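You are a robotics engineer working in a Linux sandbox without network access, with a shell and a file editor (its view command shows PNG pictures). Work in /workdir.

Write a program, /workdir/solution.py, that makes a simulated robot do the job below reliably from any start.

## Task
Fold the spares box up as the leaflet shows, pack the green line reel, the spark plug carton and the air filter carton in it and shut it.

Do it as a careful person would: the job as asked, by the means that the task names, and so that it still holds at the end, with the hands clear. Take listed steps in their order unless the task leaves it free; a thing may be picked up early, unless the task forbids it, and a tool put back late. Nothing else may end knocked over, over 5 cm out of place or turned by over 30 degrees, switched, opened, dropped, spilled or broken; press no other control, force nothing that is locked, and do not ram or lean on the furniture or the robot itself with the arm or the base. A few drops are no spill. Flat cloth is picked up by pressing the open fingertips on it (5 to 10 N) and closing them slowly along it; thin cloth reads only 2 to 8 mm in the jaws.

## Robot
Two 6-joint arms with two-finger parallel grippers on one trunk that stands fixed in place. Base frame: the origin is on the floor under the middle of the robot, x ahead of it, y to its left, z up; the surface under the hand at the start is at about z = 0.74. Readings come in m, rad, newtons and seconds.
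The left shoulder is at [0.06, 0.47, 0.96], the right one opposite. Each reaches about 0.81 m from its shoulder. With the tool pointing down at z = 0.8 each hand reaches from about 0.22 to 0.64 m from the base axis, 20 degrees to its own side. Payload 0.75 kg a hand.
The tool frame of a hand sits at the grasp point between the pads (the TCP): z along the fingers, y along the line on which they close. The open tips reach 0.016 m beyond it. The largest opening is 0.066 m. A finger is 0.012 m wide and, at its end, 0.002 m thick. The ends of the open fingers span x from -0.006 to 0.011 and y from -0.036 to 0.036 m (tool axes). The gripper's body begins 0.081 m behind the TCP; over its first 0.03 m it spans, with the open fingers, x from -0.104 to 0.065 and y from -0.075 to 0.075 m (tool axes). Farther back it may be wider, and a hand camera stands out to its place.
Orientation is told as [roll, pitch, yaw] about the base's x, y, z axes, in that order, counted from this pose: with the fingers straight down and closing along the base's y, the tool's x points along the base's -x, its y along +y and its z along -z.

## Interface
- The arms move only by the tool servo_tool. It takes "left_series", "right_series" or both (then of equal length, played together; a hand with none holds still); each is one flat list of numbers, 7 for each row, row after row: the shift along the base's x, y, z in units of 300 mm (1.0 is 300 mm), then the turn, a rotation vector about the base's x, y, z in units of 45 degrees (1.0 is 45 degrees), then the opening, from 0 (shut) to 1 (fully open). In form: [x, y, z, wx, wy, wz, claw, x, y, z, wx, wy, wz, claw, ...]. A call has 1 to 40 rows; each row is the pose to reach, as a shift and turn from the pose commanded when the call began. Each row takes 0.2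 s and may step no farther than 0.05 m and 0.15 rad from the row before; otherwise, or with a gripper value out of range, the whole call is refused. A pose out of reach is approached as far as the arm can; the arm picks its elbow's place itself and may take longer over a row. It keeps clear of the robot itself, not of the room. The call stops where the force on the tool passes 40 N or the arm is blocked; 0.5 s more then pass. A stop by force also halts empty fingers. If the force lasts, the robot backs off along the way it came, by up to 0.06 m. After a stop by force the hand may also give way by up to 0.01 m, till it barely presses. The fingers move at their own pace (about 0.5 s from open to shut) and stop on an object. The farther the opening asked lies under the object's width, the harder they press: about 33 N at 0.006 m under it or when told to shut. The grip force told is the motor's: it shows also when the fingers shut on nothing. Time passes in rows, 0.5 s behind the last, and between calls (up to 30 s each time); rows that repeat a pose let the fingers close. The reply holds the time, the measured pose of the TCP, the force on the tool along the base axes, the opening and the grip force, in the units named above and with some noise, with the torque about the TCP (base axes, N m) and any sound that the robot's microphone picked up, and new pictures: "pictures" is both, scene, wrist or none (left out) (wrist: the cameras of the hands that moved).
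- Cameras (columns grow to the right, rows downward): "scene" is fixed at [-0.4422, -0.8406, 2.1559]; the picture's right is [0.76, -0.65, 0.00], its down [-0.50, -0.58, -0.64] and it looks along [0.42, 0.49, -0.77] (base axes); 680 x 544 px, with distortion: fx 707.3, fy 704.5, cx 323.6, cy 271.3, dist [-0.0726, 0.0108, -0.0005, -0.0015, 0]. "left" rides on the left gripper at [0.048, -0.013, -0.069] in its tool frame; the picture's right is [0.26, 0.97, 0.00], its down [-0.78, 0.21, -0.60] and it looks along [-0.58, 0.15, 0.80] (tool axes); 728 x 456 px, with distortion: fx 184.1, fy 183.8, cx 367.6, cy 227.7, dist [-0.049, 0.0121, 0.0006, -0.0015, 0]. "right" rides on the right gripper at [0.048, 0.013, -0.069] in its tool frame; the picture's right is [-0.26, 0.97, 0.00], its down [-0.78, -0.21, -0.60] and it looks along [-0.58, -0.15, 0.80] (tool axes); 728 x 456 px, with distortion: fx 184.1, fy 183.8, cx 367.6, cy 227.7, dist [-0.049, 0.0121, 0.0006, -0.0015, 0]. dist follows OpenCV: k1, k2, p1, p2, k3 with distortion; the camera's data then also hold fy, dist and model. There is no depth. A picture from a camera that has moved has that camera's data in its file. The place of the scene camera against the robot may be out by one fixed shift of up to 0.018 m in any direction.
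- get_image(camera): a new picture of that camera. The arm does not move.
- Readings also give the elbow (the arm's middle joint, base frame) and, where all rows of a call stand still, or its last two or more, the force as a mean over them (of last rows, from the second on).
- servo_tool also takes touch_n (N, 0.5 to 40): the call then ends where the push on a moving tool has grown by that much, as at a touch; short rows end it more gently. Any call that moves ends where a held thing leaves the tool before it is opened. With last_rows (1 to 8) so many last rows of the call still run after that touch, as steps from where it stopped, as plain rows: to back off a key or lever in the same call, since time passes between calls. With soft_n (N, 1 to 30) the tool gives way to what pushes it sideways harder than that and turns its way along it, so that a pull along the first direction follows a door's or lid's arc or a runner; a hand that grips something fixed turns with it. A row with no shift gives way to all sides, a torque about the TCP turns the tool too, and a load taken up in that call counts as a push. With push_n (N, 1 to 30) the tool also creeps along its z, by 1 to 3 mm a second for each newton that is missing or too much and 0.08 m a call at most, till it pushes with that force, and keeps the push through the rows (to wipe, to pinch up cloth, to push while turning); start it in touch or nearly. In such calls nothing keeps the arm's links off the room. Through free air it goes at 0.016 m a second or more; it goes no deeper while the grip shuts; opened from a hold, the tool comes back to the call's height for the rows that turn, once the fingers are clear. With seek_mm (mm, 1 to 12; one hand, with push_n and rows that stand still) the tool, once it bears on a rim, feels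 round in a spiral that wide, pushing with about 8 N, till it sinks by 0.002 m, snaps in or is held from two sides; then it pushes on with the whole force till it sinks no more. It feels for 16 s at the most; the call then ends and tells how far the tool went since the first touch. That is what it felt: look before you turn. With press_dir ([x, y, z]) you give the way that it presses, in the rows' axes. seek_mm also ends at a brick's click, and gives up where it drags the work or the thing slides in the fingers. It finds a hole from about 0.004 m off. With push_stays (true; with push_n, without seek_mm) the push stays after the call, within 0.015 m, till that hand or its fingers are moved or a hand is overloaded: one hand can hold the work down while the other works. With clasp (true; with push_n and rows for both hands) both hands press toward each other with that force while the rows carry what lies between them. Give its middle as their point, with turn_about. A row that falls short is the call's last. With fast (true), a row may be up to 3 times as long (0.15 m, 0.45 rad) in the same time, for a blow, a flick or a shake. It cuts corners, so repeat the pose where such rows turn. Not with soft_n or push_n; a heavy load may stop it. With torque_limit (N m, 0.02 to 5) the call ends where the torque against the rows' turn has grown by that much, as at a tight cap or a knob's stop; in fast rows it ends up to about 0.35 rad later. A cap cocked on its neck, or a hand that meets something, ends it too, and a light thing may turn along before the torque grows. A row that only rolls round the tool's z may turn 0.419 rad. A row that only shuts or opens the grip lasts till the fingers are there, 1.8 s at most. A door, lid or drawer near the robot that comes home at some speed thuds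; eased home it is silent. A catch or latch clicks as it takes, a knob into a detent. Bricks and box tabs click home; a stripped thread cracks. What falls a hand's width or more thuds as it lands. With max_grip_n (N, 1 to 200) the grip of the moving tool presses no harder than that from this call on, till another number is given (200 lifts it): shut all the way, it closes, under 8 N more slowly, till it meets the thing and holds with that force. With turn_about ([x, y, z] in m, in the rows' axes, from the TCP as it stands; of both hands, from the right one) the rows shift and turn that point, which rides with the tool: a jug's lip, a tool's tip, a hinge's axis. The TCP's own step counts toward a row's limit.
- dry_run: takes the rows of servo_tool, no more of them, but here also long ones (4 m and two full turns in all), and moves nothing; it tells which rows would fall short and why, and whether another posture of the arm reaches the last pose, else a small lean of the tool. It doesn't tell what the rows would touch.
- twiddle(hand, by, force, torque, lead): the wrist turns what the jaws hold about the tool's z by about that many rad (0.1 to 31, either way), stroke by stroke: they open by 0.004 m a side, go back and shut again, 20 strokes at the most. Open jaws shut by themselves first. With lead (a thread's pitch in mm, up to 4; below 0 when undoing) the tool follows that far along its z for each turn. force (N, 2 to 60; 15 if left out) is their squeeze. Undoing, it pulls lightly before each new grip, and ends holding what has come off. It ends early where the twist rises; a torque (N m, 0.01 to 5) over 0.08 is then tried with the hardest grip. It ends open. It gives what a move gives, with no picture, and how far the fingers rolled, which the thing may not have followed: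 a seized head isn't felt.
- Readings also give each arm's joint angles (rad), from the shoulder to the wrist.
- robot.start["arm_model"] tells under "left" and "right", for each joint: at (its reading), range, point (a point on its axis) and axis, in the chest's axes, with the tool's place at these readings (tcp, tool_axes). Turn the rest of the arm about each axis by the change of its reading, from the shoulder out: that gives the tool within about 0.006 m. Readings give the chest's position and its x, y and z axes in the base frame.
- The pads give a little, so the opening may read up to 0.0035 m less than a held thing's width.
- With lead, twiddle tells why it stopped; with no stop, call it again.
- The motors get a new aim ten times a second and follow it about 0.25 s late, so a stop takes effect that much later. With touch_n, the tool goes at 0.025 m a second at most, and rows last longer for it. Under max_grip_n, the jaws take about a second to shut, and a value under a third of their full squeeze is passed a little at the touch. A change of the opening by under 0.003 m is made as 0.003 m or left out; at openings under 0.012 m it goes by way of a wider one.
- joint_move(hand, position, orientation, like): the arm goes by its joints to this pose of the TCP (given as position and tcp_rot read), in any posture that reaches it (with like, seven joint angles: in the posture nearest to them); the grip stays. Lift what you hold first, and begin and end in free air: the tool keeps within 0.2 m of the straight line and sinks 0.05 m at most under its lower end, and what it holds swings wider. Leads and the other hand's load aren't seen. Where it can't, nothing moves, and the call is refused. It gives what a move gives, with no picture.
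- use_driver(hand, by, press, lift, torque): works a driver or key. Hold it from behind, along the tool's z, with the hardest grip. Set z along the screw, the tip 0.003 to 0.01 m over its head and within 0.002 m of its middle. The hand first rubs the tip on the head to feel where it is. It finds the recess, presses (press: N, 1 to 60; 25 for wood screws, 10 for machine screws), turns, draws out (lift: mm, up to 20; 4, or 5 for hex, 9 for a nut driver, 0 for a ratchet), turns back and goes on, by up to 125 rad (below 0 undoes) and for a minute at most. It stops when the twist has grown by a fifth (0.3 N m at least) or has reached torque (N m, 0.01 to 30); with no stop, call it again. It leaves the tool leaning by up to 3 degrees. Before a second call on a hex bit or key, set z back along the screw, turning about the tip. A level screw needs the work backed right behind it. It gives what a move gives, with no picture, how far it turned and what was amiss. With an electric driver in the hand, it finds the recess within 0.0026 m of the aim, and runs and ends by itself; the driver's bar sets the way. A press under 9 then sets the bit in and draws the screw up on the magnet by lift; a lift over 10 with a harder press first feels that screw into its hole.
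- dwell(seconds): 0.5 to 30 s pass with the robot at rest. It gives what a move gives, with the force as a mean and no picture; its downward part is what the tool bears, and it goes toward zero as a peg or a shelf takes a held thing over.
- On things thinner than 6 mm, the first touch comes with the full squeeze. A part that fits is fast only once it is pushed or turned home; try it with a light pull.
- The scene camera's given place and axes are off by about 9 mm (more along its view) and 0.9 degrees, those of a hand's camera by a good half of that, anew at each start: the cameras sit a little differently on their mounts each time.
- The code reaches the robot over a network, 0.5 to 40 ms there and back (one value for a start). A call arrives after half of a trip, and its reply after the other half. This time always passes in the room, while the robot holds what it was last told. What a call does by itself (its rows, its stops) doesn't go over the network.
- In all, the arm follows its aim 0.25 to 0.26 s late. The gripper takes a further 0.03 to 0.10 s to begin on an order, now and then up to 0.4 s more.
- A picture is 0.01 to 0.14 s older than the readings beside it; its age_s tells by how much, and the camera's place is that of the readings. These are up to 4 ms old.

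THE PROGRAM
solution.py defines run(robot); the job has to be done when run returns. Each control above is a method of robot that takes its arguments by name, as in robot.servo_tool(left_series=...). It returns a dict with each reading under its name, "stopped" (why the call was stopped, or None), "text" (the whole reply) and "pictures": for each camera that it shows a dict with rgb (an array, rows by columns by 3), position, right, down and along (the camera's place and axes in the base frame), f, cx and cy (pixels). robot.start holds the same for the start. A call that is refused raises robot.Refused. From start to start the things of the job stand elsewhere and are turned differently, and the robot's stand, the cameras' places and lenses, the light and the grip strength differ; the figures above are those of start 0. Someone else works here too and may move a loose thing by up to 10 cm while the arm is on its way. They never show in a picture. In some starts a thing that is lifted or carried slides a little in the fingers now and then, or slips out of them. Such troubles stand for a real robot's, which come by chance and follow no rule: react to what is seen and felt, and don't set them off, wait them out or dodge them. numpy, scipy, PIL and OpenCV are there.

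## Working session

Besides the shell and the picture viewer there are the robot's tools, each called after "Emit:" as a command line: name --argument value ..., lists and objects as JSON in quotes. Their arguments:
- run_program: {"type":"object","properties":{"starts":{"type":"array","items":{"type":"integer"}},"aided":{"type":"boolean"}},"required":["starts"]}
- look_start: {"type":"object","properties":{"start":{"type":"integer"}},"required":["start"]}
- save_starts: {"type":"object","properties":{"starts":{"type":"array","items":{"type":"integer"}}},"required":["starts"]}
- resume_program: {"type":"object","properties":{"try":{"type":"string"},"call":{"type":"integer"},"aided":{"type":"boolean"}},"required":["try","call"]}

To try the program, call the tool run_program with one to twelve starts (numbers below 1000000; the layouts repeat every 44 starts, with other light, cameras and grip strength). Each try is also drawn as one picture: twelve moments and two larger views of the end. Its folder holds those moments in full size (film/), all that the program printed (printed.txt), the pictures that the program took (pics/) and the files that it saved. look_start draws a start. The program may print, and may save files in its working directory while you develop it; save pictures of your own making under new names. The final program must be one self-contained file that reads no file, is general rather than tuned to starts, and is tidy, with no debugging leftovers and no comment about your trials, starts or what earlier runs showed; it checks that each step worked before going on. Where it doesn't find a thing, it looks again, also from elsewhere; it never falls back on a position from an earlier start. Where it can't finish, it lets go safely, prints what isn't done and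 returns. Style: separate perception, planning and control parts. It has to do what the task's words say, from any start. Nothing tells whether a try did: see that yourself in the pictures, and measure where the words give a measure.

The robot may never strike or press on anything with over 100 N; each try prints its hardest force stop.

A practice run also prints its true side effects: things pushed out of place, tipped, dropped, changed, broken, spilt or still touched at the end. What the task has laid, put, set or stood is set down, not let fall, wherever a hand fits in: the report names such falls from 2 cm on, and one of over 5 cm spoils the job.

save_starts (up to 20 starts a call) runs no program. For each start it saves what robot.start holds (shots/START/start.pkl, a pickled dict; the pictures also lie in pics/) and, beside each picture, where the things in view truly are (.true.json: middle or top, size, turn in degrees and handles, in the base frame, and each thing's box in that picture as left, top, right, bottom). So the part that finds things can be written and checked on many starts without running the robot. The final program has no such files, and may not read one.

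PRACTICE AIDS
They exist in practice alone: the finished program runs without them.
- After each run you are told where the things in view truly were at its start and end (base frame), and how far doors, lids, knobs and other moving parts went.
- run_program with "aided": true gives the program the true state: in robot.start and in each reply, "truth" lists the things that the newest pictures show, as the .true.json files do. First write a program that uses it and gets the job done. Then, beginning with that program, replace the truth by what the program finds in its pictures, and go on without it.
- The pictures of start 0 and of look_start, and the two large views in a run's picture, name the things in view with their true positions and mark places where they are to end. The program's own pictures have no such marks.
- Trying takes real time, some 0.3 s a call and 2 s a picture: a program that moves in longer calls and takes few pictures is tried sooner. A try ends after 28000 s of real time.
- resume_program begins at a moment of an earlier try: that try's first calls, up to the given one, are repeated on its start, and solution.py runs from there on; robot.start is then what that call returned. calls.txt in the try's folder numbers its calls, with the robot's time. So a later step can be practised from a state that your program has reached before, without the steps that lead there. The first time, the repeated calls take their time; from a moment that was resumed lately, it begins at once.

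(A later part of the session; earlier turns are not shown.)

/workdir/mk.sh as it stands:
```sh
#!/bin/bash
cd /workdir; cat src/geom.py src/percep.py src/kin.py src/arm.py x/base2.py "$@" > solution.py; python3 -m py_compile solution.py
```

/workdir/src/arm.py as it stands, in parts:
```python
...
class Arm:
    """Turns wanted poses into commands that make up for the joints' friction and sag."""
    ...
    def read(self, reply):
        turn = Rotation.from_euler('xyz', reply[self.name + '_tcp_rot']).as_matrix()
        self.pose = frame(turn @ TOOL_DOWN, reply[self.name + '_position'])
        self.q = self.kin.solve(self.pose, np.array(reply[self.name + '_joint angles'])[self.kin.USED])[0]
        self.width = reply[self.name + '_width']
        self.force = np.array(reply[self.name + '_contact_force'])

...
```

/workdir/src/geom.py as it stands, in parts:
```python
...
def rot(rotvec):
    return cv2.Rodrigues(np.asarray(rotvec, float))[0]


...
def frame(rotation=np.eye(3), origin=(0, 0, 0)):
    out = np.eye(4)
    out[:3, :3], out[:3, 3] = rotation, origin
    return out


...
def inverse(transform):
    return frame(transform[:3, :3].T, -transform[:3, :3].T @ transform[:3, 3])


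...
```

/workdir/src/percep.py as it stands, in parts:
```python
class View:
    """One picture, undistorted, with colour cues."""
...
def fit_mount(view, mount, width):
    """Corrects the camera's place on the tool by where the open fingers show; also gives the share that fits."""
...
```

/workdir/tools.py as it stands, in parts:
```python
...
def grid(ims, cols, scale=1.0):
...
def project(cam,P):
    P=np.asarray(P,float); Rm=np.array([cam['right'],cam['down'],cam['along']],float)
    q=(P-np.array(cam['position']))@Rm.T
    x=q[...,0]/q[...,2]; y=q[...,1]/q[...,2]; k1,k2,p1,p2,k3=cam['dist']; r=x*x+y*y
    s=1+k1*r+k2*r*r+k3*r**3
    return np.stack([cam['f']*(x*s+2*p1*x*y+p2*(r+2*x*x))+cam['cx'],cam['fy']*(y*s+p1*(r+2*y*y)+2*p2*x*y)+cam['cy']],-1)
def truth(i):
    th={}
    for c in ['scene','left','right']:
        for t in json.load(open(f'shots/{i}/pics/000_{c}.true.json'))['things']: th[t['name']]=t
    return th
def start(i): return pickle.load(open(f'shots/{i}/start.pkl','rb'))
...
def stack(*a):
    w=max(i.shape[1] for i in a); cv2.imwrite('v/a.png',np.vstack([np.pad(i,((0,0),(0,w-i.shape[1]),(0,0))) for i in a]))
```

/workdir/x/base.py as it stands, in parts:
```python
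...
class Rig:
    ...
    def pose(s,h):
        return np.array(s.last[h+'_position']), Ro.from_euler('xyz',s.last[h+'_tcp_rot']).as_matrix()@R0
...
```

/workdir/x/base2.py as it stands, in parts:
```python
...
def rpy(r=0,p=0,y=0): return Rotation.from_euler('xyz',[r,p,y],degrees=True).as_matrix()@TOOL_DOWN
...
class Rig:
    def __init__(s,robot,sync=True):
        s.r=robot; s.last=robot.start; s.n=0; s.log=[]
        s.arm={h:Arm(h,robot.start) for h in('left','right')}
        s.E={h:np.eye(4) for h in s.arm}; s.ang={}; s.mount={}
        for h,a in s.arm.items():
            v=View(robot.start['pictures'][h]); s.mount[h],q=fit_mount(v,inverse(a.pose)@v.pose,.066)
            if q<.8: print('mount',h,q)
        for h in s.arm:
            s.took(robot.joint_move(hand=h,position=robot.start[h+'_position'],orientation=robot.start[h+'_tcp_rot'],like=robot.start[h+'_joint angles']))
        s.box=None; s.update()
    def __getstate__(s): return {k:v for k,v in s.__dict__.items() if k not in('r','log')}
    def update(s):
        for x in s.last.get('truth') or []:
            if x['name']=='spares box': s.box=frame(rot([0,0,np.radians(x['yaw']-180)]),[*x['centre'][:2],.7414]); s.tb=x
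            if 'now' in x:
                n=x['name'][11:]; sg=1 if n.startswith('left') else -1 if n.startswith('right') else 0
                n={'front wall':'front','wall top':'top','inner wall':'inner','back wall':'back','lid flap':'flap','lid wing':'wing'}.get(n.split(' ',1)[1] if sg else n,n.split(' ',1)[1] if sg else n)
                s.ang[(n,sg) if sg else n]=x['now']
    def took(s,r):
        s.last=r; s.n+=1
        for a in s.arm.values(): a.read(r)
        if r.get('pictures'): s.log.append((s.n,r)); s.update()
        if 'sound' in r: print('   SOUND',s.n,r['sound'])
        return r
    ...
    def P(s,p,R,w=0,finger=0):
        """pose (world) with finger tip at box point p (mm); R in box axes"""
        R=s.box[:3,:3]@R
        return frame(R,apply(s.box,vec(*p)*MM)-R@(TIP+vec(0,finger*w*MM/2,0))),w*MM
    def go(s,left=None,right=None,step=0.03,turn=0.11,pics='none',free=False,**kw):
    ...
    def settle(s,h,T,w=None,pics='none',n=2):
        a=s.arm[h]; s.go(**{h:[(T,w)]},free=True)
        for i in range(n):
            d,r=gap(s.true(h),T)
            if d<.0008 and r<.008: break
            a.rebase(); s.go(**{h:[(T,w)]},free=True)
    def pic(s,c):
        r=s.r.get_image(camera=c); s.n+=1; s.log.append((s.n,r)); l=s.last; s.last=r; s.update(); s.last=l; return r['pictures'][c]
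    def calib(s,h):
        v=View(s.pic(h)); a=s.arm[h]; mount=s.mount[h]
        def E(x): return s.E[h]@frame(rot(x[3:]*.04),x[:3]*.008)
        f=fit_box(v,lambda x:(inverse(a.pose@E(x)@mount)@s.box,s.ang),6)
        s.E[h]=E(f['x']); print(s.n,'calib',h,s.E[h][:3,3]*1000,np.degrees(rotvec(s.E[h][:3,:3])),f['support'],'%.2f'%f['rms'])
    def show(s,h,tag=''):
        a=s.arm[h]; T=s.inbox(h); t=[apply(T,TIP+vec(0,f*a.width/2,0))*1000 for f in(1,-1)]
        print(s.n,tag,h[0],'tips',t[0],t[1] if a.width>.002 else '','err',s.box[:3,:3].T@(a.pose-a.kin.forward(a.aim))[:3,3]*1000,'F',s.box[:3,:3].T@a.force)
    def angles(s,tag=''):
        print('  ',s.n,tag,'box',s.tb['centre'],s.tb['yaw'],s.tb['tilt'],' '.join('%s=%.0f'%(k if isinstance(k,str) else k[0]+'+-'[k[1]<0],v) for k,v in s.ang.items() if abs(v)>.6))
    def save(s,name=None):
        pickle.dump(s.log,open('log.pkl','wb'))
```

Emit:
run_program --starts '[8]' --aided true

```text
start 8: the program ran to its end; ended at 19 s after 16 calls; force stops 0; side effects: none; picture: runs/017_start8/film.png
truly, at the start (base frame, m): spares box middle [0.425, -0.163, 0.741], turned -169.0 degrees; green line reel middle [0.348, 0.196, 0.749], turned -109.0 degrees; spares box inside top [0.425, -0.165, 0.743], turned -169.0 degrees; spark plug carton middle [0.446, 0.175, 0.749], turned -116.0 degrees; air filter carton middle [0.539, 0.202, 0.748], turned -74.0 degrees; spares box inner wall middle [0.397, -0.02, 0.741], turned to 0.0 degrees (shut 90.0, open 0.0); spares box right side middle [0.323, -0.183, 0.741], turned to 0.0 degrees (shut 90.0, open 0.0); spares box right front ear middle [0.304, -0.088, 0.741], turned to -0.0 degrees (shut 90.0, open 0.0); spares box wall top middle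 [0.402, -0.045, 0.741], turned to -0.0 degrees (shut 90.0, open 0.0); spares box front wall middle [0.407, -0.071, 0.741], turned to -0.0 degrees (shut 90.0, open 0.0); spares box right back ear middle [0.341, -0.275, 0.741], turned to 0.0 degrees (shut 90.0, open 0.0); spares box left front ear middle [0.509, -0.048, 0.741], turned to -0.0 degrees (shut 90.0, open 0.0); spares box back wall middle [0.443, -0.256, 0.741], turned to -0.0 degrees (shut 90.0, open 0.0); spares box left side middle [0.527, -0.143, 0.741], turned to 0.0 degrees (shut 90.0, open 0.0); spares box right lid wing middle [0.369, -0.364, 0.741], turned to 0.0 degrees (shut 90.0, open 0.0); spares box left back ear middle [0.545, -0.235, 0.741], turned to 0.0 degrees (shut 90.0, open 0.0)
truly, at the end (base frame, m): spares box middle [0.424, -0.166, 0.742], turned -169.0 degrees; green line reel middle [0.348, 0.196, 0.749], turned -109.0 degrees; spares box inside top [0.424, -0.167, 0.743], turned -169.0 degrees; spark plug carton middle [0.446, 0.175, 0.749], turned -116.0 degrees; air filter carton middle [0.539, 0.202, 0.748], turned -74.0 degrees; spares box right side middle [0.323, -0.186, 0.747], turned to 13.7 degrees (shut 90.0, open 0.0); spares box right front ear middle [0.304, -0.091, 0.747], turned to 0.0 degrees (shut 90.0, open 0.0); spares box right back ear middle [0.341, -0.278, 0.747], turned to 0.0 degrees (shut 90.0, open 0.0); spares box front wall middle [0.406, -0.073, 0.742], turned to 0.1 degrees (shut 90.0, open 0.0); spares box back wall middle [0.443, -0.258, 0.742], turned to -0.0 degrees (shut 90.0, open 0.0); spares box wall top middle [0.401, -0.048, 0.742], turned to -0.0 degrees (shut 90.0, open 0.0); spares box inner wall middle [0.396, -0.023, 0.742],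 turned to -0.0 degrees (shut 90.0, open 0.0); spares box right lid wing middle [0.368, -0.366, 0.742], turned to 0.0 degrees (shut 90.0, open 0.0); spares box left side middle [0.526, -0.145, 0.742], turned to 0.0 degrees (shut 90.0, open 0.0); spares box lid middle [0.46, -0.345, 0.742], turned to -0.0 degrees (shut 90.0, open 0.0); spares box left front ear middle [0.507, -0.05, 0.742], turned to 0.0 degrees (shut 90.0, open 0.0)
truly, parts that move: spares box inner wall turns from 90 (shut) to 0 (open) degrees: 0 at the start, 0 to 0 on the way, -0 at the end; spares box right side turns from 90 (shut) to 0 (open) degrees: 0 at the start, 0 to 13.7 on the way, 13.7 at the end; spares box right front ear turns from 90 (shut) to 0 (open) degrees: -0 at the start, -0 to -0 on the way, 0 at the end; spares box wall top turns from 90 (shut) to 0 (open) degrees: -0 at the start, -0 to -0 on the way, -0 at the end; spares box front wall turns from 90 (shut) to 0 (open) degrees: -0 at the start, -0 to 0.1 on the way, 0.1 at the end; spares box right back ear turns from 90 (shut) to 0 (open) degrees: 0 at the start, 0 to 0 on the way, 0 at the end; spares box left front ear turns from 90 (shut) to 0 (open) degrees: -0 at the start, -0 to -0 on the way, 0 at the end; spares box back wall turns from 90 (shut) to 0 (open) degrees: -0 at the start, -0 to 0.1 on the way, -0 at the end
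4 calib right [-2.1 -0.4 -1.2] [ 1.3  0.3 -0.6] 138 0.34
8 calib right [-3.8  0.4  0. ] [ 1.3  0.1 -0.9] 122 0.35
11  r tips [-131.4   -0.2    8.2] [-65.5  -0.1  11.2] err [ 0.5 -0.2  0.3] F [1.1 1.  2.1]
12 down r tips [-131.6   -0.6   -0.6] [-65.8  -0.5   2.4] err [ 0.2 -0.5  9.3] F [-8.2 -6.8 25.7]
13 shut r tips [-125.5    0.8    0.3] [-66.8   0.6   1.9] err [3.5 1.9 8.6] F [-9.1 -5.7 18.6]
      grip 7.7 0.0587 side 0.7 [0.428, -0.161, 0.741]
14 up r tips [-95.4   3.8  36.7] [-66.1   4.2   8.8] err [ 7.2  3.7 10. ] F [1.2 0.8 9.8]
      grip 0.0 0.0405 side 13.7 [0.425, -0.163, 0.741]
   15  box [0.424, -0.163, 0.741] -169.0 0 side-=14
   16  box [0.424, -0.166, 0.742] -169.0 0 side-=14
```

```bash
cd /workdir
cat > x/e4.py <<'E'
def run(robot):
    g=Rig(robot); h='right'
    g.go(left=[(frame(rpy(),(.3,.3,1.0)),None)],right=[g.P((-100,0,70),rpy(0,0,90),64)],free=True)
    g.calib(h)
    R=lambda t: rot([0,np.radians(t),0])@rpy(0,0,90)
    for k in range(4):
        al=np.radians(g.ang['side',-1]); e=-81.5-45.5*np.cos(al)-1.35*np.sin(al); hh=45.5*np.sin(al)
        g.go(right=[g.P((e-5,0,hh+12),R(-2.5),66,1)],free=True); g.calib(h); g.settle(h,*g.P((e-5,0,8),R(-2.5),66,1))
        g.go(right=[g.P((e+61,0,-7),R(-2.5),66,-1)],step=.004,pics='wrist'); g.show(h,'down')
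        b=g.box
        def st(tag): print('    ',tag,'grip',g.last['right_grasp_force'],g.last['right_width'],'side',g.ang['side',-1],g.tb['centre'],g.arm[h].force); g.box=b
        g.arm[h].opening=0
        g.go(right=[(g.P((e+61,0,-7),R(t),61,-1)[0],0) for t in (-2.5,-2.5,-2,-2,-1.5,-1.5,-1)],pics='wrist',max_grip_n=6); st('shut')
        w=g.arm[h].width*1000
        for ts in ([(4,10,16,22,28,34)] if k==0 else [(4,10),(16,22),(28,34)]):
            w=g.arm[h].width*1000
            g.go(right=[(g.P((e+61,0,-7),R(t),w,-1)[0],0) for t in ts],turn=.2,pics='wrist'); st('up%d'%ts[-1])
        w=g.arm[h].width*1000
        g.go(right=[g.P((e+61,0,-3),R(15),w+3,-1),g.P((e+61,0,1),R(-2.5),66,-1)],pics='both',max_grip_n=200); g.angles()
        g.go(right=[g.P((e+61,0,60),R(-2.5),66,-1)],pics='both'); g.angles()
    g.save()
E
./mk.sh x/e4.py
```

```text
(no output)
```

Emit:
run_program --starts '[8]' --aided true

```text
start 8: the program ran to its end; ended at 57 s after 48 calls; force stops 0; side effects: none; picture: runs/018_start8/film.png
truly, at the start (base frame, m): spares box middle [0.425, -0.163, 0.741], turned -169.0 degrees; green line reel middle [0.348, 0.196, 0.749], turned -109.0 degrees; spares box inside top [0.425, -0.165, 0.743], turned -169.0 degrees; spark plug carton middle [0.446, 0.175, 0.749], turned -116.0 degrees; air filter carton middle [0.539, 0.202, 0.748], turned -74.0 degrees; spares box inner wall middle [0.397, -0.02, 0.741], turned to 0.0 degrees (shut 90.0, open 0.0); spares box right side middle [0.323, -0.183, 0.741], turned to 0.0 degrees (shut 90.0, open 0.0); spares box right front ear middle [0.304, -0.088, 0.741], turned to -0.0 degrees (shut 90.0, open 0.0); spares box wall top middle [0.402, -0.045, 0.741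], turned to -0.0 degrees (shut 90.0, open 0.0); spares box front wall middle [0.407, -0.071, 0.741], turned to -0.0 degrees (shut 90.0, open 0.0); spares box right back ear middle [0.341, -0.275, 0.741], turned to 0.0 degrees (shut 90.0, open 0.0); spares box left front ear middle [0.509, -0.048, 0.741], turned to -0.0 degrees (shut 90.0, open 0.0); spares box back wall middle [0.443, -0.256, 0.741], turned to -0.0 degrees (shut 90.0, open 0.0); spares box left side middle [0.527, -0.143, 0.741], turned to 0.0 degrees (shut 90.0, open 0.0); spares box right lid wing middle [0.369, -0.364, 0.741], turned to 0.0 degrees (shut 90.0, open 0.0); spares box left back ear middle [0.545, -0.235, 0.741], turned to 0.0 degrees (shut 90.0, open 0.0)
truly, at the end (base frame, m): spares box middle [0.453, -0.155, 0.742], turned -170.0 degrees; green line reel middle [0.348, 0.196, 0.749], turned -109.0 degrees; spares box inside top [0.453, -0.156, 0.743], turned -170.0 degrees; spark plug carton middle [0.446, 0.175, 0.749], turned -116.0 degrees; air filter carton middle [0.539, 0.202, 0.748], turned -74.0 degrees; spares box right side middle [0.36, -0.17, 0.76], turned to 56.0 degrees (shut 90.0, open 0.0); spares box right front ear middle [0.344, -0.075, 0.76], turned to 0.0 degrees (shut 90.0, open 0.0); spares box right back ear middle [0.376, -0.263, 0.76], turned to 0.0 degrees (shut 90.0, open 0.0); spares box front wall middle [0.437, -0.062, 0.742], turned to 0.0 degrees (shut 90.0, open 0.0); spares box back wall middle [0.469, -0.248, 0.742], turned to -0.0 degrees (shut 90.0, open 0.0); spares box wall top middle [0.433, -0.036, 0.742], turned to -0.0 degrees (shut 90.0, open 0.0); spares box inner wall middle [0.429, -0.011, 0.742], turned to -0.0 degrees (shut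 90.0, open 0.0); spares box right lid wing middle [0.392, -0.354, 0.742], turned to 0.0 degrees (shut 90.0, open 0.0); spares box left side middle [0.556, -0.137, 0.742], turned to 0.1 degrees (shut 90.0, open 0.0); spares box left front ear middle [0.539, -0.042, 0.742], turned to -0.0 degrees (shut 90.0, open 0.0); spares box lid middle [0.484, -0.335, 0.742], turned to -0.0 degrees (shut 90.0, open 0.0)
truly, parts that move: spares box inner wall turns from 90 (shut) to 0 (open) degrees: 0 at the start, 0 to 0 on the way, -0 at the end; spares box right side turns from 90 (shut) to 0 (open) degrees: 0 at the start, 0 to 112.8 on the way, 56 at the end; spares box right front ear turns from 90 (shut) to 0 (open) degrees: -0 at the start, -0 to -0 on the way, 0 at the end; spares box wall top turns from 90 (shut) to 0 (open) degrees: -0 at the start, -0 to -0 on the way, -0 at the end; spares box front wall turns from 90 (shut) to 0 (open) degrees: -0 at the start, -0 to -0 on the way, 0 at the end; spares box right back ear turns from 90 (shut) to 0 (open) degrees: 0 at the start, 0 to 0 on the way, 0 at the end; spares box left front ear turns from 90 (shut) to 0 (open) degrees: -0 at the start, -0 to -0 on the way, -0 at the end; spares box back wall turns from 90 (shut) to 0 (open) degrees: -0 at the start, -0 to -0 on the way, -0 at the end
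4 calib right [-2.6 -0.4 -1.1] [ 1.2  0.4 -0.6] 139 0.34
6 calib right [-3.7  0.5 -0.7] [ 1.2  0.1 -0.8] 123 0.37
9 down r tips [-132.1    0.6    0.4] [-66.3   0.3   2.9] err [-0.1  0.4 10.1] F [-10.2  -9.1  27.3]
     shut grip 7.6 0.0583 side 0.7 [0.428, -0.161, 0.741] [-7.7 -6.9 19.5]
     up34 grip 0.0 0.039 side 16.2 [0.426, -0.162, 0.741] [ 1.8  2.  11.3]
   12  box [0.43, -0.162, 0.742] -169.0 0 side-=12
   13  box [0.43, -0.162, 0.742] -169.0 0 side-=12
15 calib right [-2.4 -0.1 -1.1] [ 1.1  0.1 -0.8] 125 0.32
19 down r tips [-131.    -0.2    0.8] [-65.2   0.    3.6] err [ 0.1 -0.1 10.6] F [-9.  -6.4 27.3]
     shut grip 6.8 0.058 side 13.1 [0.433, -0.159, 0.741] [-6.3 -6.6 18. ]
     up10 grip 7.4 0.0566 side 27.8 [0.433, -0.159, 0.741] [-6.6 -5.1 17.1]
     up22 grip 4.5 0.0536 side 44.6 [0.433, -0.159, 0.741] [-5.4 -3.4 18.1]
     up34 grip 5.3 0.05 side 60.7 [0.433, -0.159, 0.741] [-3.2 -2.3 17.4]
   24  box [0.437, -0.159, 0.742] -169.0 0 side-=28
   25  box [0.437, -0.159, 0.742] -169.0 0 side-=28
27 calib right [ 0.3 -0.2 -2.2] [ 0.9  0.1 -1.4] 130 0.35
30 down r tips [-127.7    1.2    2. ] [-61.9   0.8   5. ] err [-0.5  1.  11.9] F [-8.  -6.6 27.9]
     shut grip 7.4 0.0555 side 28.2 [0.44, -0.158, 0.741] [-7.3 -7.2 20.3]
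     up10 grip 4.5 0.0526 side 44.9 [0.44, -0.158, 0.741] [-7.4 -5.9 19.1]
     up22 grip 6.6 0.0481 side 63.2 [0.44, -0.158, 0.741] [-5.4 -3.  18.3]
     up34 grip 4.1 0.0428 side 80.9 [0.44, -0.158, 0.741] [-2.  -0.9 16.5]
   35  box [0.442, -0.158, 0.742] -170.0 0 side-=40
   36  box [0.442, -0.158, 0.742] -170.0 0 side-=40
38 calib right [ 1.7 -0.7 -4. ] [ 0.5  0.1 -0.8] 127 0.45
42 down r tips [-121.6    0.9    4.1] [-55.8   0.7   7.1] err [ 0.6  0.7 14. ] F [-11.5 -10.5  31.7]
     shut grip 4.5 0.0629 side 39.7 [0.443, -0.157, 0.741] [-10.3  -9.3  24.7]
     up10 grip 3.9 0.0477 side 61.3 [0.445, -0.156, 0.741] [ 0.6 -1.1 13.6]
     up22 grip 1.5 0.0365 side 87.5 [0.445, -0.156, 0.741] [-1.2 -1.1 15.6]
     up34 grip 2.3 0.0232 side 112.8 [0.445, -0.156, 0.741] [ 1.5  1.4 14.9]
   47  box [0.453, -0.155, 0.742] -170.0 0 side-=56
   48  box [0.453, -0.155, 0.742] -170.0 0 side-=56
```

```bash
cd /workdir
python3 - <<'E'
s=open('/workdir/x/base2.py').read()
old=s[s.index("    def __init__(s,robot,sync=True):"):s.index("    def __getstate__")]
new='''    def __init__(s,robot,start=None):
        s.r=robot; s.last=robot.start; s.n=0; s.log=[]
        s0=robot.start if start is None else pickle.load(open('/workdir/shots/%d/start.pkl'%start,'rb'))
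        s.arm={h:Arm(h,s0) for h in('left','right')}
        s.E={h:np.eye(4) for h in s.arm}; s.ang={}; s.mount={}; s.box=None
        for h,a in s.arm.items():
            v=View(s0['pictures'][h]); s.mount[h],q=fit_mount(v,inverse(a.pose)@v.pose,.066)
            if q<.8: print('mount',h,q)
        s.update()
        r=robot.start if 'left_position' in robot.start else robot.dwell(seconds=.5)
        for h,a in s.arm.items():
            a.read(r); a.command,a.aim,a.opening=a.pose.copy(),a.q.copy(),min(a.width,.066)
        for h in s.arm:
            s.took(robot.joint_move(hand=h,position=r[h+'_position'],orientation=r[h+'_tcp_rot'],like=r[h+'_joint angles']))
        s.update()
'''
s=s.replace(old,new)
open('/workdir/x/base2.py','w').write(s)
E
cat > x/e7.py <<'E'
def run(robot):
    g=Rig(robot,8); h='right'
    R=lambda t: rot([0,np.radians(t),0])@rpy(0,0,90)
    g.calib(h); g.calib(h)
    def edge():
        al=np.radians(g.ang['side',-1]); return -81.5-45.5*np.cos(al)-1.35*np.sin(al),45.5*np.sin(al)
    def st(tag): print('    ',tag,'t',g.last['t'],'grip',g.last['right_grasp_force'],g.last['right_width'],'side',g.ang['side',-1],g.tb['centre'],g.tb['yaw'],g.tb['tilt'],g.arm[h].force)
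    e,hh=edge(); b=g.box
    g.go(right=[g.P((e-8,0,hh+12),R(0),66,1),g.P((e-8,0,20),R(0),66,1)],free=True)
    for d in (0,4,8,14):
        g.box=b; g.go(right=[g.P((e+d,0,20),R(0),66,1)],pics='wrist',step=.004); st('push%d'%d)
    g.box=b; g.go(right=[g.P((e,0,20),R(0),66,1)],pics='wrist',step=.004); st('back')
    for hold,tm in ((0,0),(20,0),(0,40),(25,40)):
        e,hh=edge(); W=e+5; W=-70-(e-6)
        g.go(right=[g.P((-70,0,20),R(0),W,-1)],free=True); g.calib(h); g.settle(h,*g.P((-70,0,8),R(0),W,-1))
        g.go(right=[g.P((-70,0,-3),R(0),W,-1)],step=.004); b=g.box
        g.go(right=[g.P((-70-min(9,W-w),0,-3),R(0),w,-1) for w in np.arange(W,3,-5)]+[g.P((-80,0,-3),R(0),0,-1)]*3,pics='wrist',max_grip_n=15); st('shut')
        if tm: g.go(right=[g.P((-80,0,0),R(tm),0,-1)],pics='wrist'); st('tilt')
        if hold: robot.dwell(seconds=hold)
        g.go(right=[g.P((-80,0,0),R(0),0,-1),g.P((-80,0,10),R(0),0,-1),g.P((-70,0,10),R(0),50,-1)],pics='wrist'); st('open')
        g.go(right=[g.P((-70,0,50),R(0),50,-1)],pics='wrist'); st('free')
    robot.dwell(seconds=30); g.pic(h); st('later')
    g.save()
E
./mk.sh x/e7.py
```

```text
(no output)
```

Emit:
resume_program --try "018_start8" --call 48 --aided true

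```text
start 8: the program ran to its end; ended at 191 s after 50 calls; force stops 0; side effects: none; picture: runs/019_start8/film.png
truly, at the start (base frame, m): spares box middle [0.425, -0.163, 0.741], turned -169.0 degrees; green line reel middle [0.348, 0.196, 0.749], turned -109.0 degrees; spares box inside top [0.425, -0.165, 0.743], turned -169.0 degrees; spark plug carton middle [0.446, 0.175, 0.749], turned -116.0 degrees; air filter carton middle [0.539, 0.202, 0.748], turned -74.0 degrees; spares box inner wall middle [0.397, -0.02, 0.741], turned to 0.0 degrees (shut 90.0, open 0.0); spares box right side middle [0.323, -0.183, 0.741], turned to 0.0 degrees (shut 90.0, open 0.0); spares box right front ear middle [0.304, -0.088, 0.741], turned to -0.0 degrees (shut 90.0, open 0.0); spares box wall top middle [0.402, -0.045, 0.741], turned to -0.0 degrees (shut 90.0, open 0.0); spares box front wall middle [0.407, -0.071, 0.741], turned to -0.0 degrees (shut 90.0, open 0.0); spares box right back ear middle [0.341, -0.275, 0.741], turned to 0.0 degrees (shut 90.0, open 0.0); spares box left front ear middle [0.509, -0.048, 0.741], turned to -0.0 degrees (shut 90.0, open 0.0); spares box back wall middle [0.443, -0.256, 0.741], turned to -0.0 degrees (shut 90.0, open 0.0); spares box left side middle [0.527, -0.143, 0.741], turned to 0.0 degrees (shut 90.0, open 0.0); spares box right lid wing middle [0.369, -0.364, 0.741], turned to 0.0 degrees (shut 90.0, open 0.0); spares box left back ear middle [0.545, -0.235, 0.741], turned to 0.0 degrees (shut 90.0, open 0.0)
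truly, at the end (base frame, m): spares box middle [0.477, -0.152, 0.741], turned -177.0 degrees; green line reel middle [0.348, 0.196, 0.749], turned -109.0 degrees; spares box inside top [0.477, -0.153, 0.743], turned -177.0 degrees; spark plug carton middle [0.446, 0.175, 0.749], turned -116.0 degrees; air filter carton middle [0.539, 0.202, 0.748], turned -74.0 degrees; spares box right side middle [0.39, -0.157, 0.763], turned to 74.7 degrees (shut 90.0, open 0.0); spares box right front ear middle [0.384, -0.06, 0.763], turned to -0.0 degrees (shut 90.0, open 0.0); spares box right back ear middle [0.395, -0.251, 0.763], turned to 0.0 degrees (shut 90.0, open 0.0); spares box front wall middle [0.471, -0.058, 0.742], turned to 0.1 degrees (shut 90.0, open 0.0); spares box back wall middle [0.483, -0.246, 0.742], turned to 0.0 degrees (shut 90.0, open 0.0); spares box wall top middle [0.47, -0.032, 0.742], turned to -0.0 degrees (shut 90.0, open 0.0); spares box inner wall middle [0.468, -0.006, 0.742], turned to -0.0 degrees (shut 90.0, open 0.0); spares box left side middle [0.581, -0.145, 0.742], turned to 0.1 degrees (shut 90.0, open 0.0); spares box right lid wing middle [0.395, -0.343, 0.742], turned to 0.1 degrees (shut 90.0, open 0.0); spares box left front ear middle [0.575, -0.049, 0.742], turned to 0.1 degrees (shut 90.0, open 0.0); spares box lid middle [0.488, -0.335, 0.741], turned to -0.0 degrees (shut 90.0, open 0.0)
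truly, parts that move: spares box inner wall turns from 90 (shut) to 0 (open) degrees: 0 at the start, 0 to 0 on the way, -0 at the end; spares box right side turns from 90 (shut) to 0 (open) degrees: 0 at the start, 0 to 125.9 on the way, 74.7 at the end; spares box right front ear turns from 90 (shut) to 0 (open) degrees: -0 at the start, -0 to -0 on the way, -0 at the end; spares box wall top turns from 90 (shut) to 0 (open) degrees: -0 at the start, -0 to -0 on the way, -0 at the end; spares box front wall turns from 90 (shut) to 0 (open) degrees: -0 at the start, -0 to 0.2 on the way, 0.1 at the end; spares box right back ear turns from 90 (shut) to 0 (open) degrees: 0 at the start, 0 to 0 on the way, 0 at the end; spares box left front ear turns from 90 (shut) to 0 (open) degrees: -0 at the start, -0 to 0.1 on the way, 0.1 at the end; spares box back wall turns from 90 (shut) to 0 (open) degrees: -0 at the start, -0.1 to -0 on the way, 0 at the end
3 calib right [-1.6  0.6 -1.6] [ 1.2  0.3 -1. ] 123 0.47
4 calib right [-1.9  0.8 -0.9] [ 1.2  0.3 -1. ] 124 0.49
     push0 t 60.9 grip 0.0 0.0659 side 56.0 [0.453, -0.155, 0.742] -170.0 0 [-3.5 -3.2  1.1]
     push4 t 61.8 grip 0.0 0.0659 side 56.0 [0.453, -0.155, 0.742] -170.0 0 [-3.4 -3.2  1.7]
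     push8 t 62.7 grip 0.0 0.0659 side 56.0 [0.457, -0.155, 0.742] -171.0 0 [-3.9 -3.2  2.2]
     push14 t 63.6 grip 0.0 0.0659 side 56.0 [0.462, -0.154, 0.742] -171.0 0 [-4.3 -3.3  1.1]
     back t 64.9 grip 0.1 0.0659 side 56.0 [0.462, -0.154, 0.742] -171.0 0 [ 4.   3.2 -2.9]
12 calib right [ 0.6  0.2 -0.9] [ 1.1  0.2 -1.3] 99 0.51
     shut t 72.3 grip 15.5 0.0023 side 88.5 [0.464, -0.154, 0.741] -172.0 0 [-5.4 -3.9 12.8]
     open t 74.0 grip 0.1 0.0496 side 56.0 [0.465, -0.155, 0.742] -173.0 0 [ 3.3  2.8 -1.5]
     free t 74.9 grip 0.2 0.0496 side 56.0 [0.465, -0.155, 0.742] -173.0 0 [ 0.  -0.6 -2.8]
21 calib right [ 2.7  0.8 -3.3] [ 0.6  0.1 -0.6] 100 0.38
     shut t 81.8 grip 15.9 0.0023 side 88.1 [0.467, -0.155, 0.741] -174.0 0 [-8.4 -5.6 17. ]
     open t 103.4 grip 0.0 0.05 side 56.0 [0.47, -0.154, 0.742] -174.0 0 [ 3.2  2.8 -2.7]
     free t 104.3 grip 0.1 0.05 side 56.0 [0.47, -0.154, 0.742] -174.0 0 [-0.1  0.6 -2.6]
29 calib right [ 3.9  0.  -3.4] [ 0.5  0.  -0.7] 100 0.33
     shut t 111.4 grip 15.4 0.0086 side 89.2 [0.469, -0.152, 0.741] -174.0 0 [-7.8 -5.6 16.2]
     tilt t 113.9 grip 15.6 0.0027 side 120.9 [0.471, -0.152, 0.741] -174.0 0 [-0.5 -1.1 13.6]
     open t 116.7 grip 0.0 0.0503 side 64.0 [0.472, -0.152, 0.742] -175.0 0 [ 3.2  2.8 -2.3]
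     free t 117.6 grip 0.0 0.0503 side 64.0 [0.472, -0.152, 0.742] -175.0 0 [-0.9 -0.5 -2.4]
39 calib right [ 3.   1.  -3.7] [ 0.6  0.1 -0.4] 99 0.33
     shut t 128.6 grip 16.6 0.0068 side 90.4 [0.473, -0.152, 0.741] -176.0 0 [-5.3 -4.2 14.6]
     tilt t 131.2 grip 15.4 0.0023 side 125.7 [0.474, -0.151, 0.741] -176.0 0 [-3.6 -1.7 15.9]
     open t 159.6 grip 0.0 0.0496 side 74.7 [0.477, -0.152, 0.741] -177.0 0 [ 3.8  4.1 -3.2]
     free t 160.5 grip 0.1 0.0496 side 74.7 [0.477, -0.152, 0.741] -177.0 0 [-0.4 -0.5 -2.2]
     later t 160.5 grip 0.1 0.0496 side 74.7 [0.477, -0.152, 0.741] -177.0 0 [-0.4 -0.5 -2.2]
```

```bash
cd /workdir
ls runs/019_start8/film | head -20; python3 -c "
from tools import *
import glob
f=sorted(glob.glob('runs/019_start8/film/*'))
ims=[cv2.imread(x) for x in (f[1],f[8])]
print(ims[0].shape)
cv2.imwrite('v/a.png',grid(ims,2))"
```

```text
00_0s.png
01_11s.png
02_24s.png
03_37s.png
04_48s.png
05_57s.png
06_63s.png
07_74s.png
08_102s.png
09_117s.png
10_157s.png
11_191s.png
(400, 640, 3)
```

View /workdir/v/a.png

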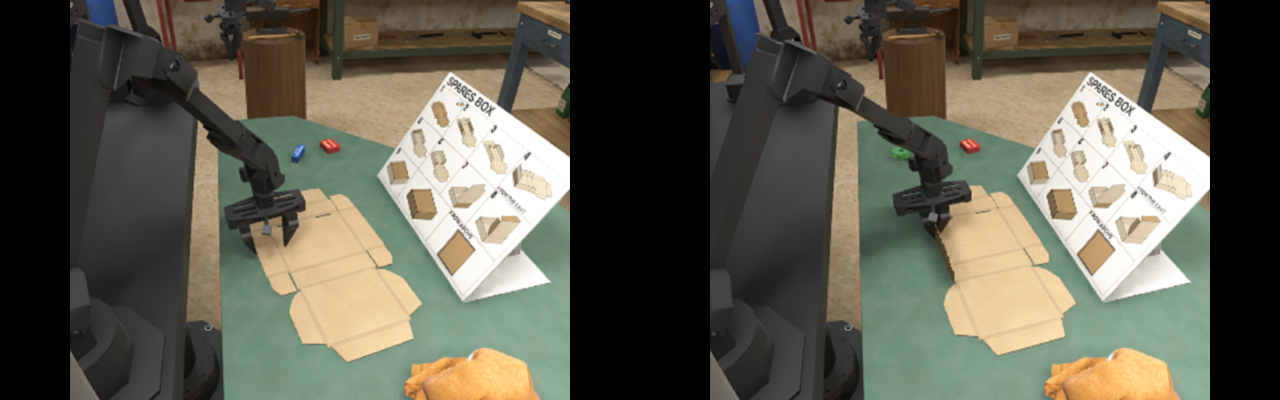

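```bash
cd /workdir; python3 -c "
from tools import *
ims=[]
for i,h in ((8,'right'),(15,'right'),(16,'right'),(23,'right'),(24,'right'),(35,'right'),(14,'right'),(2,'left')):
    s=start(i); c=s['pictures']['scene']; p=project(c,np.array(s[h+'_position'])+[0,0,.07]).astype(int)
    im=np.pad(c['rgb'][...,::-1],((150,150),(150,150),(0,0)))[p[1]+150-100:p[1]+150+100,p[0]+150-110:p[0]+150+110]
    ims.append(cv2.resize((255*(im/255.)**.55).astype(np.uint8),None,fx=2,fy=2,interpolation=cv2.INTER_CUBIC))
cv2.imwrite('v/a.png',grid(ims,4))"
```

```text
(no output)
```

View /workdir/v/a.png

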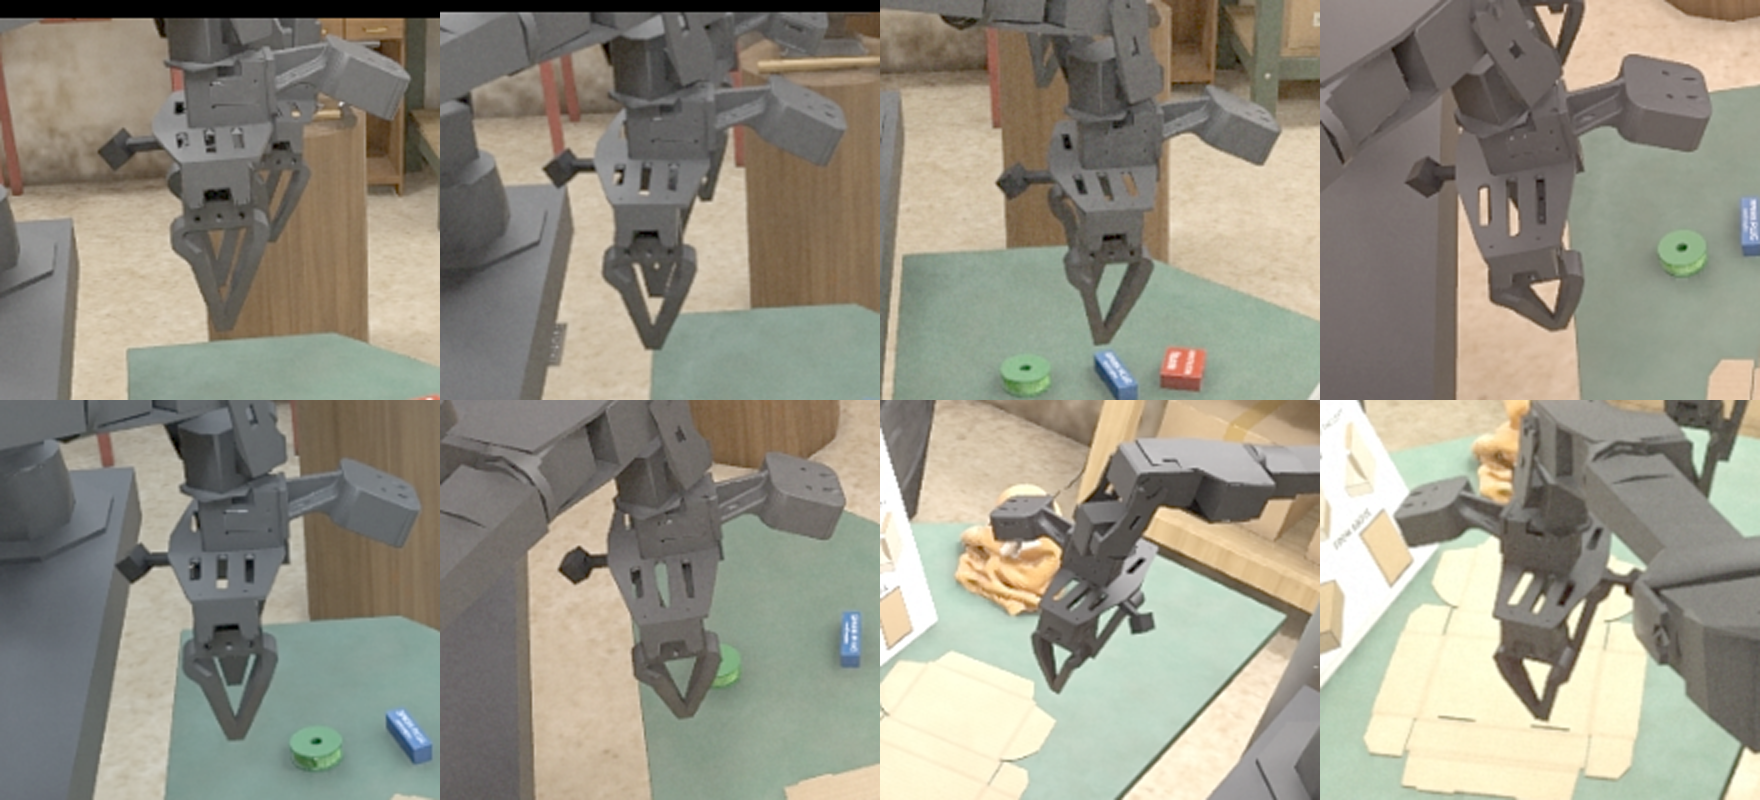

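```bash
cd /workdir
cat > t8.py <<'E'
from tools import *
import sys
ims=[]
for i in map(int,sys.argv[1:]):
    s=start(i); xs=np.arange(.72,.13,-.002); ys=np.arange(.32,-.68,-.002)
    P=np.stack([*np.meshgrid(xs,ys,indexing='ij'),np.full((len(xs),len(ys)),.741)],-1)
    out=np.zeros((*P.shape[:2],3),np.uint8)
    for c in('left','right'):
        p=s['pictures'][c]; q=project(p,P).astype(np.float32); im=cv2.remap(p['rgb'][...,::-1],q[...,0],q[...,1],cv2.INTER_LINEAR)
        front=((P-np.array(p['position']))@np.array(p['along'])>.03)
        m=(im.max(-1)>70)&front&((out.max(-1)<70)|(P[...,1]<.0))
        out[m]=im[m]
    for x in(.2,.3,.4,.5,.6): cv2.line(out,(0,int((.72-x)/.002)),(500,int((.72-x)/.002)),(255,0,0),1) if x in(.2,.5) else None
    cv2.line(out,(160,0),(160,300),(255,0,0),1); cv2.putText(out,str(i),(4,20),0,.7,(0,0,255),2); ims.append(out)
cv2.imwrite('v/a.png',grid(ims,4,.95))
E
python3 t8.py 0 4 10 11 29 41 34 30 16 17 20 24 26 33 14 40; python3 -c "
from tools import *
for i in (0,10,29,41): print({k:v for k,v in truth(i)['spares box leaflet'].items() if k in('centre','size','yaw','tilt')})"
```

```text
{'centre': [0.616, -0.183, 0.873], 'size': [0.42, 0.193, 0.265], 'yaw': -103.0, 'tilt': 0}
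{'centre': [0.598, -0.23, 0.873], 'size': [0.42, 0.193, 0.265], 'yaw': -90.0, 'tilt': 0}
{'centre': [0.615, -0.228, 0.873], 'size': [0.42, 0.193, 0.265], 'yaw': -104.0, 'tilt': 0}
{'centre': [0.587, -0.162, 0.873], 'size': [0.42, 0.193, 0.265], 'yaw': -92.0, 'tilt': 0}
```

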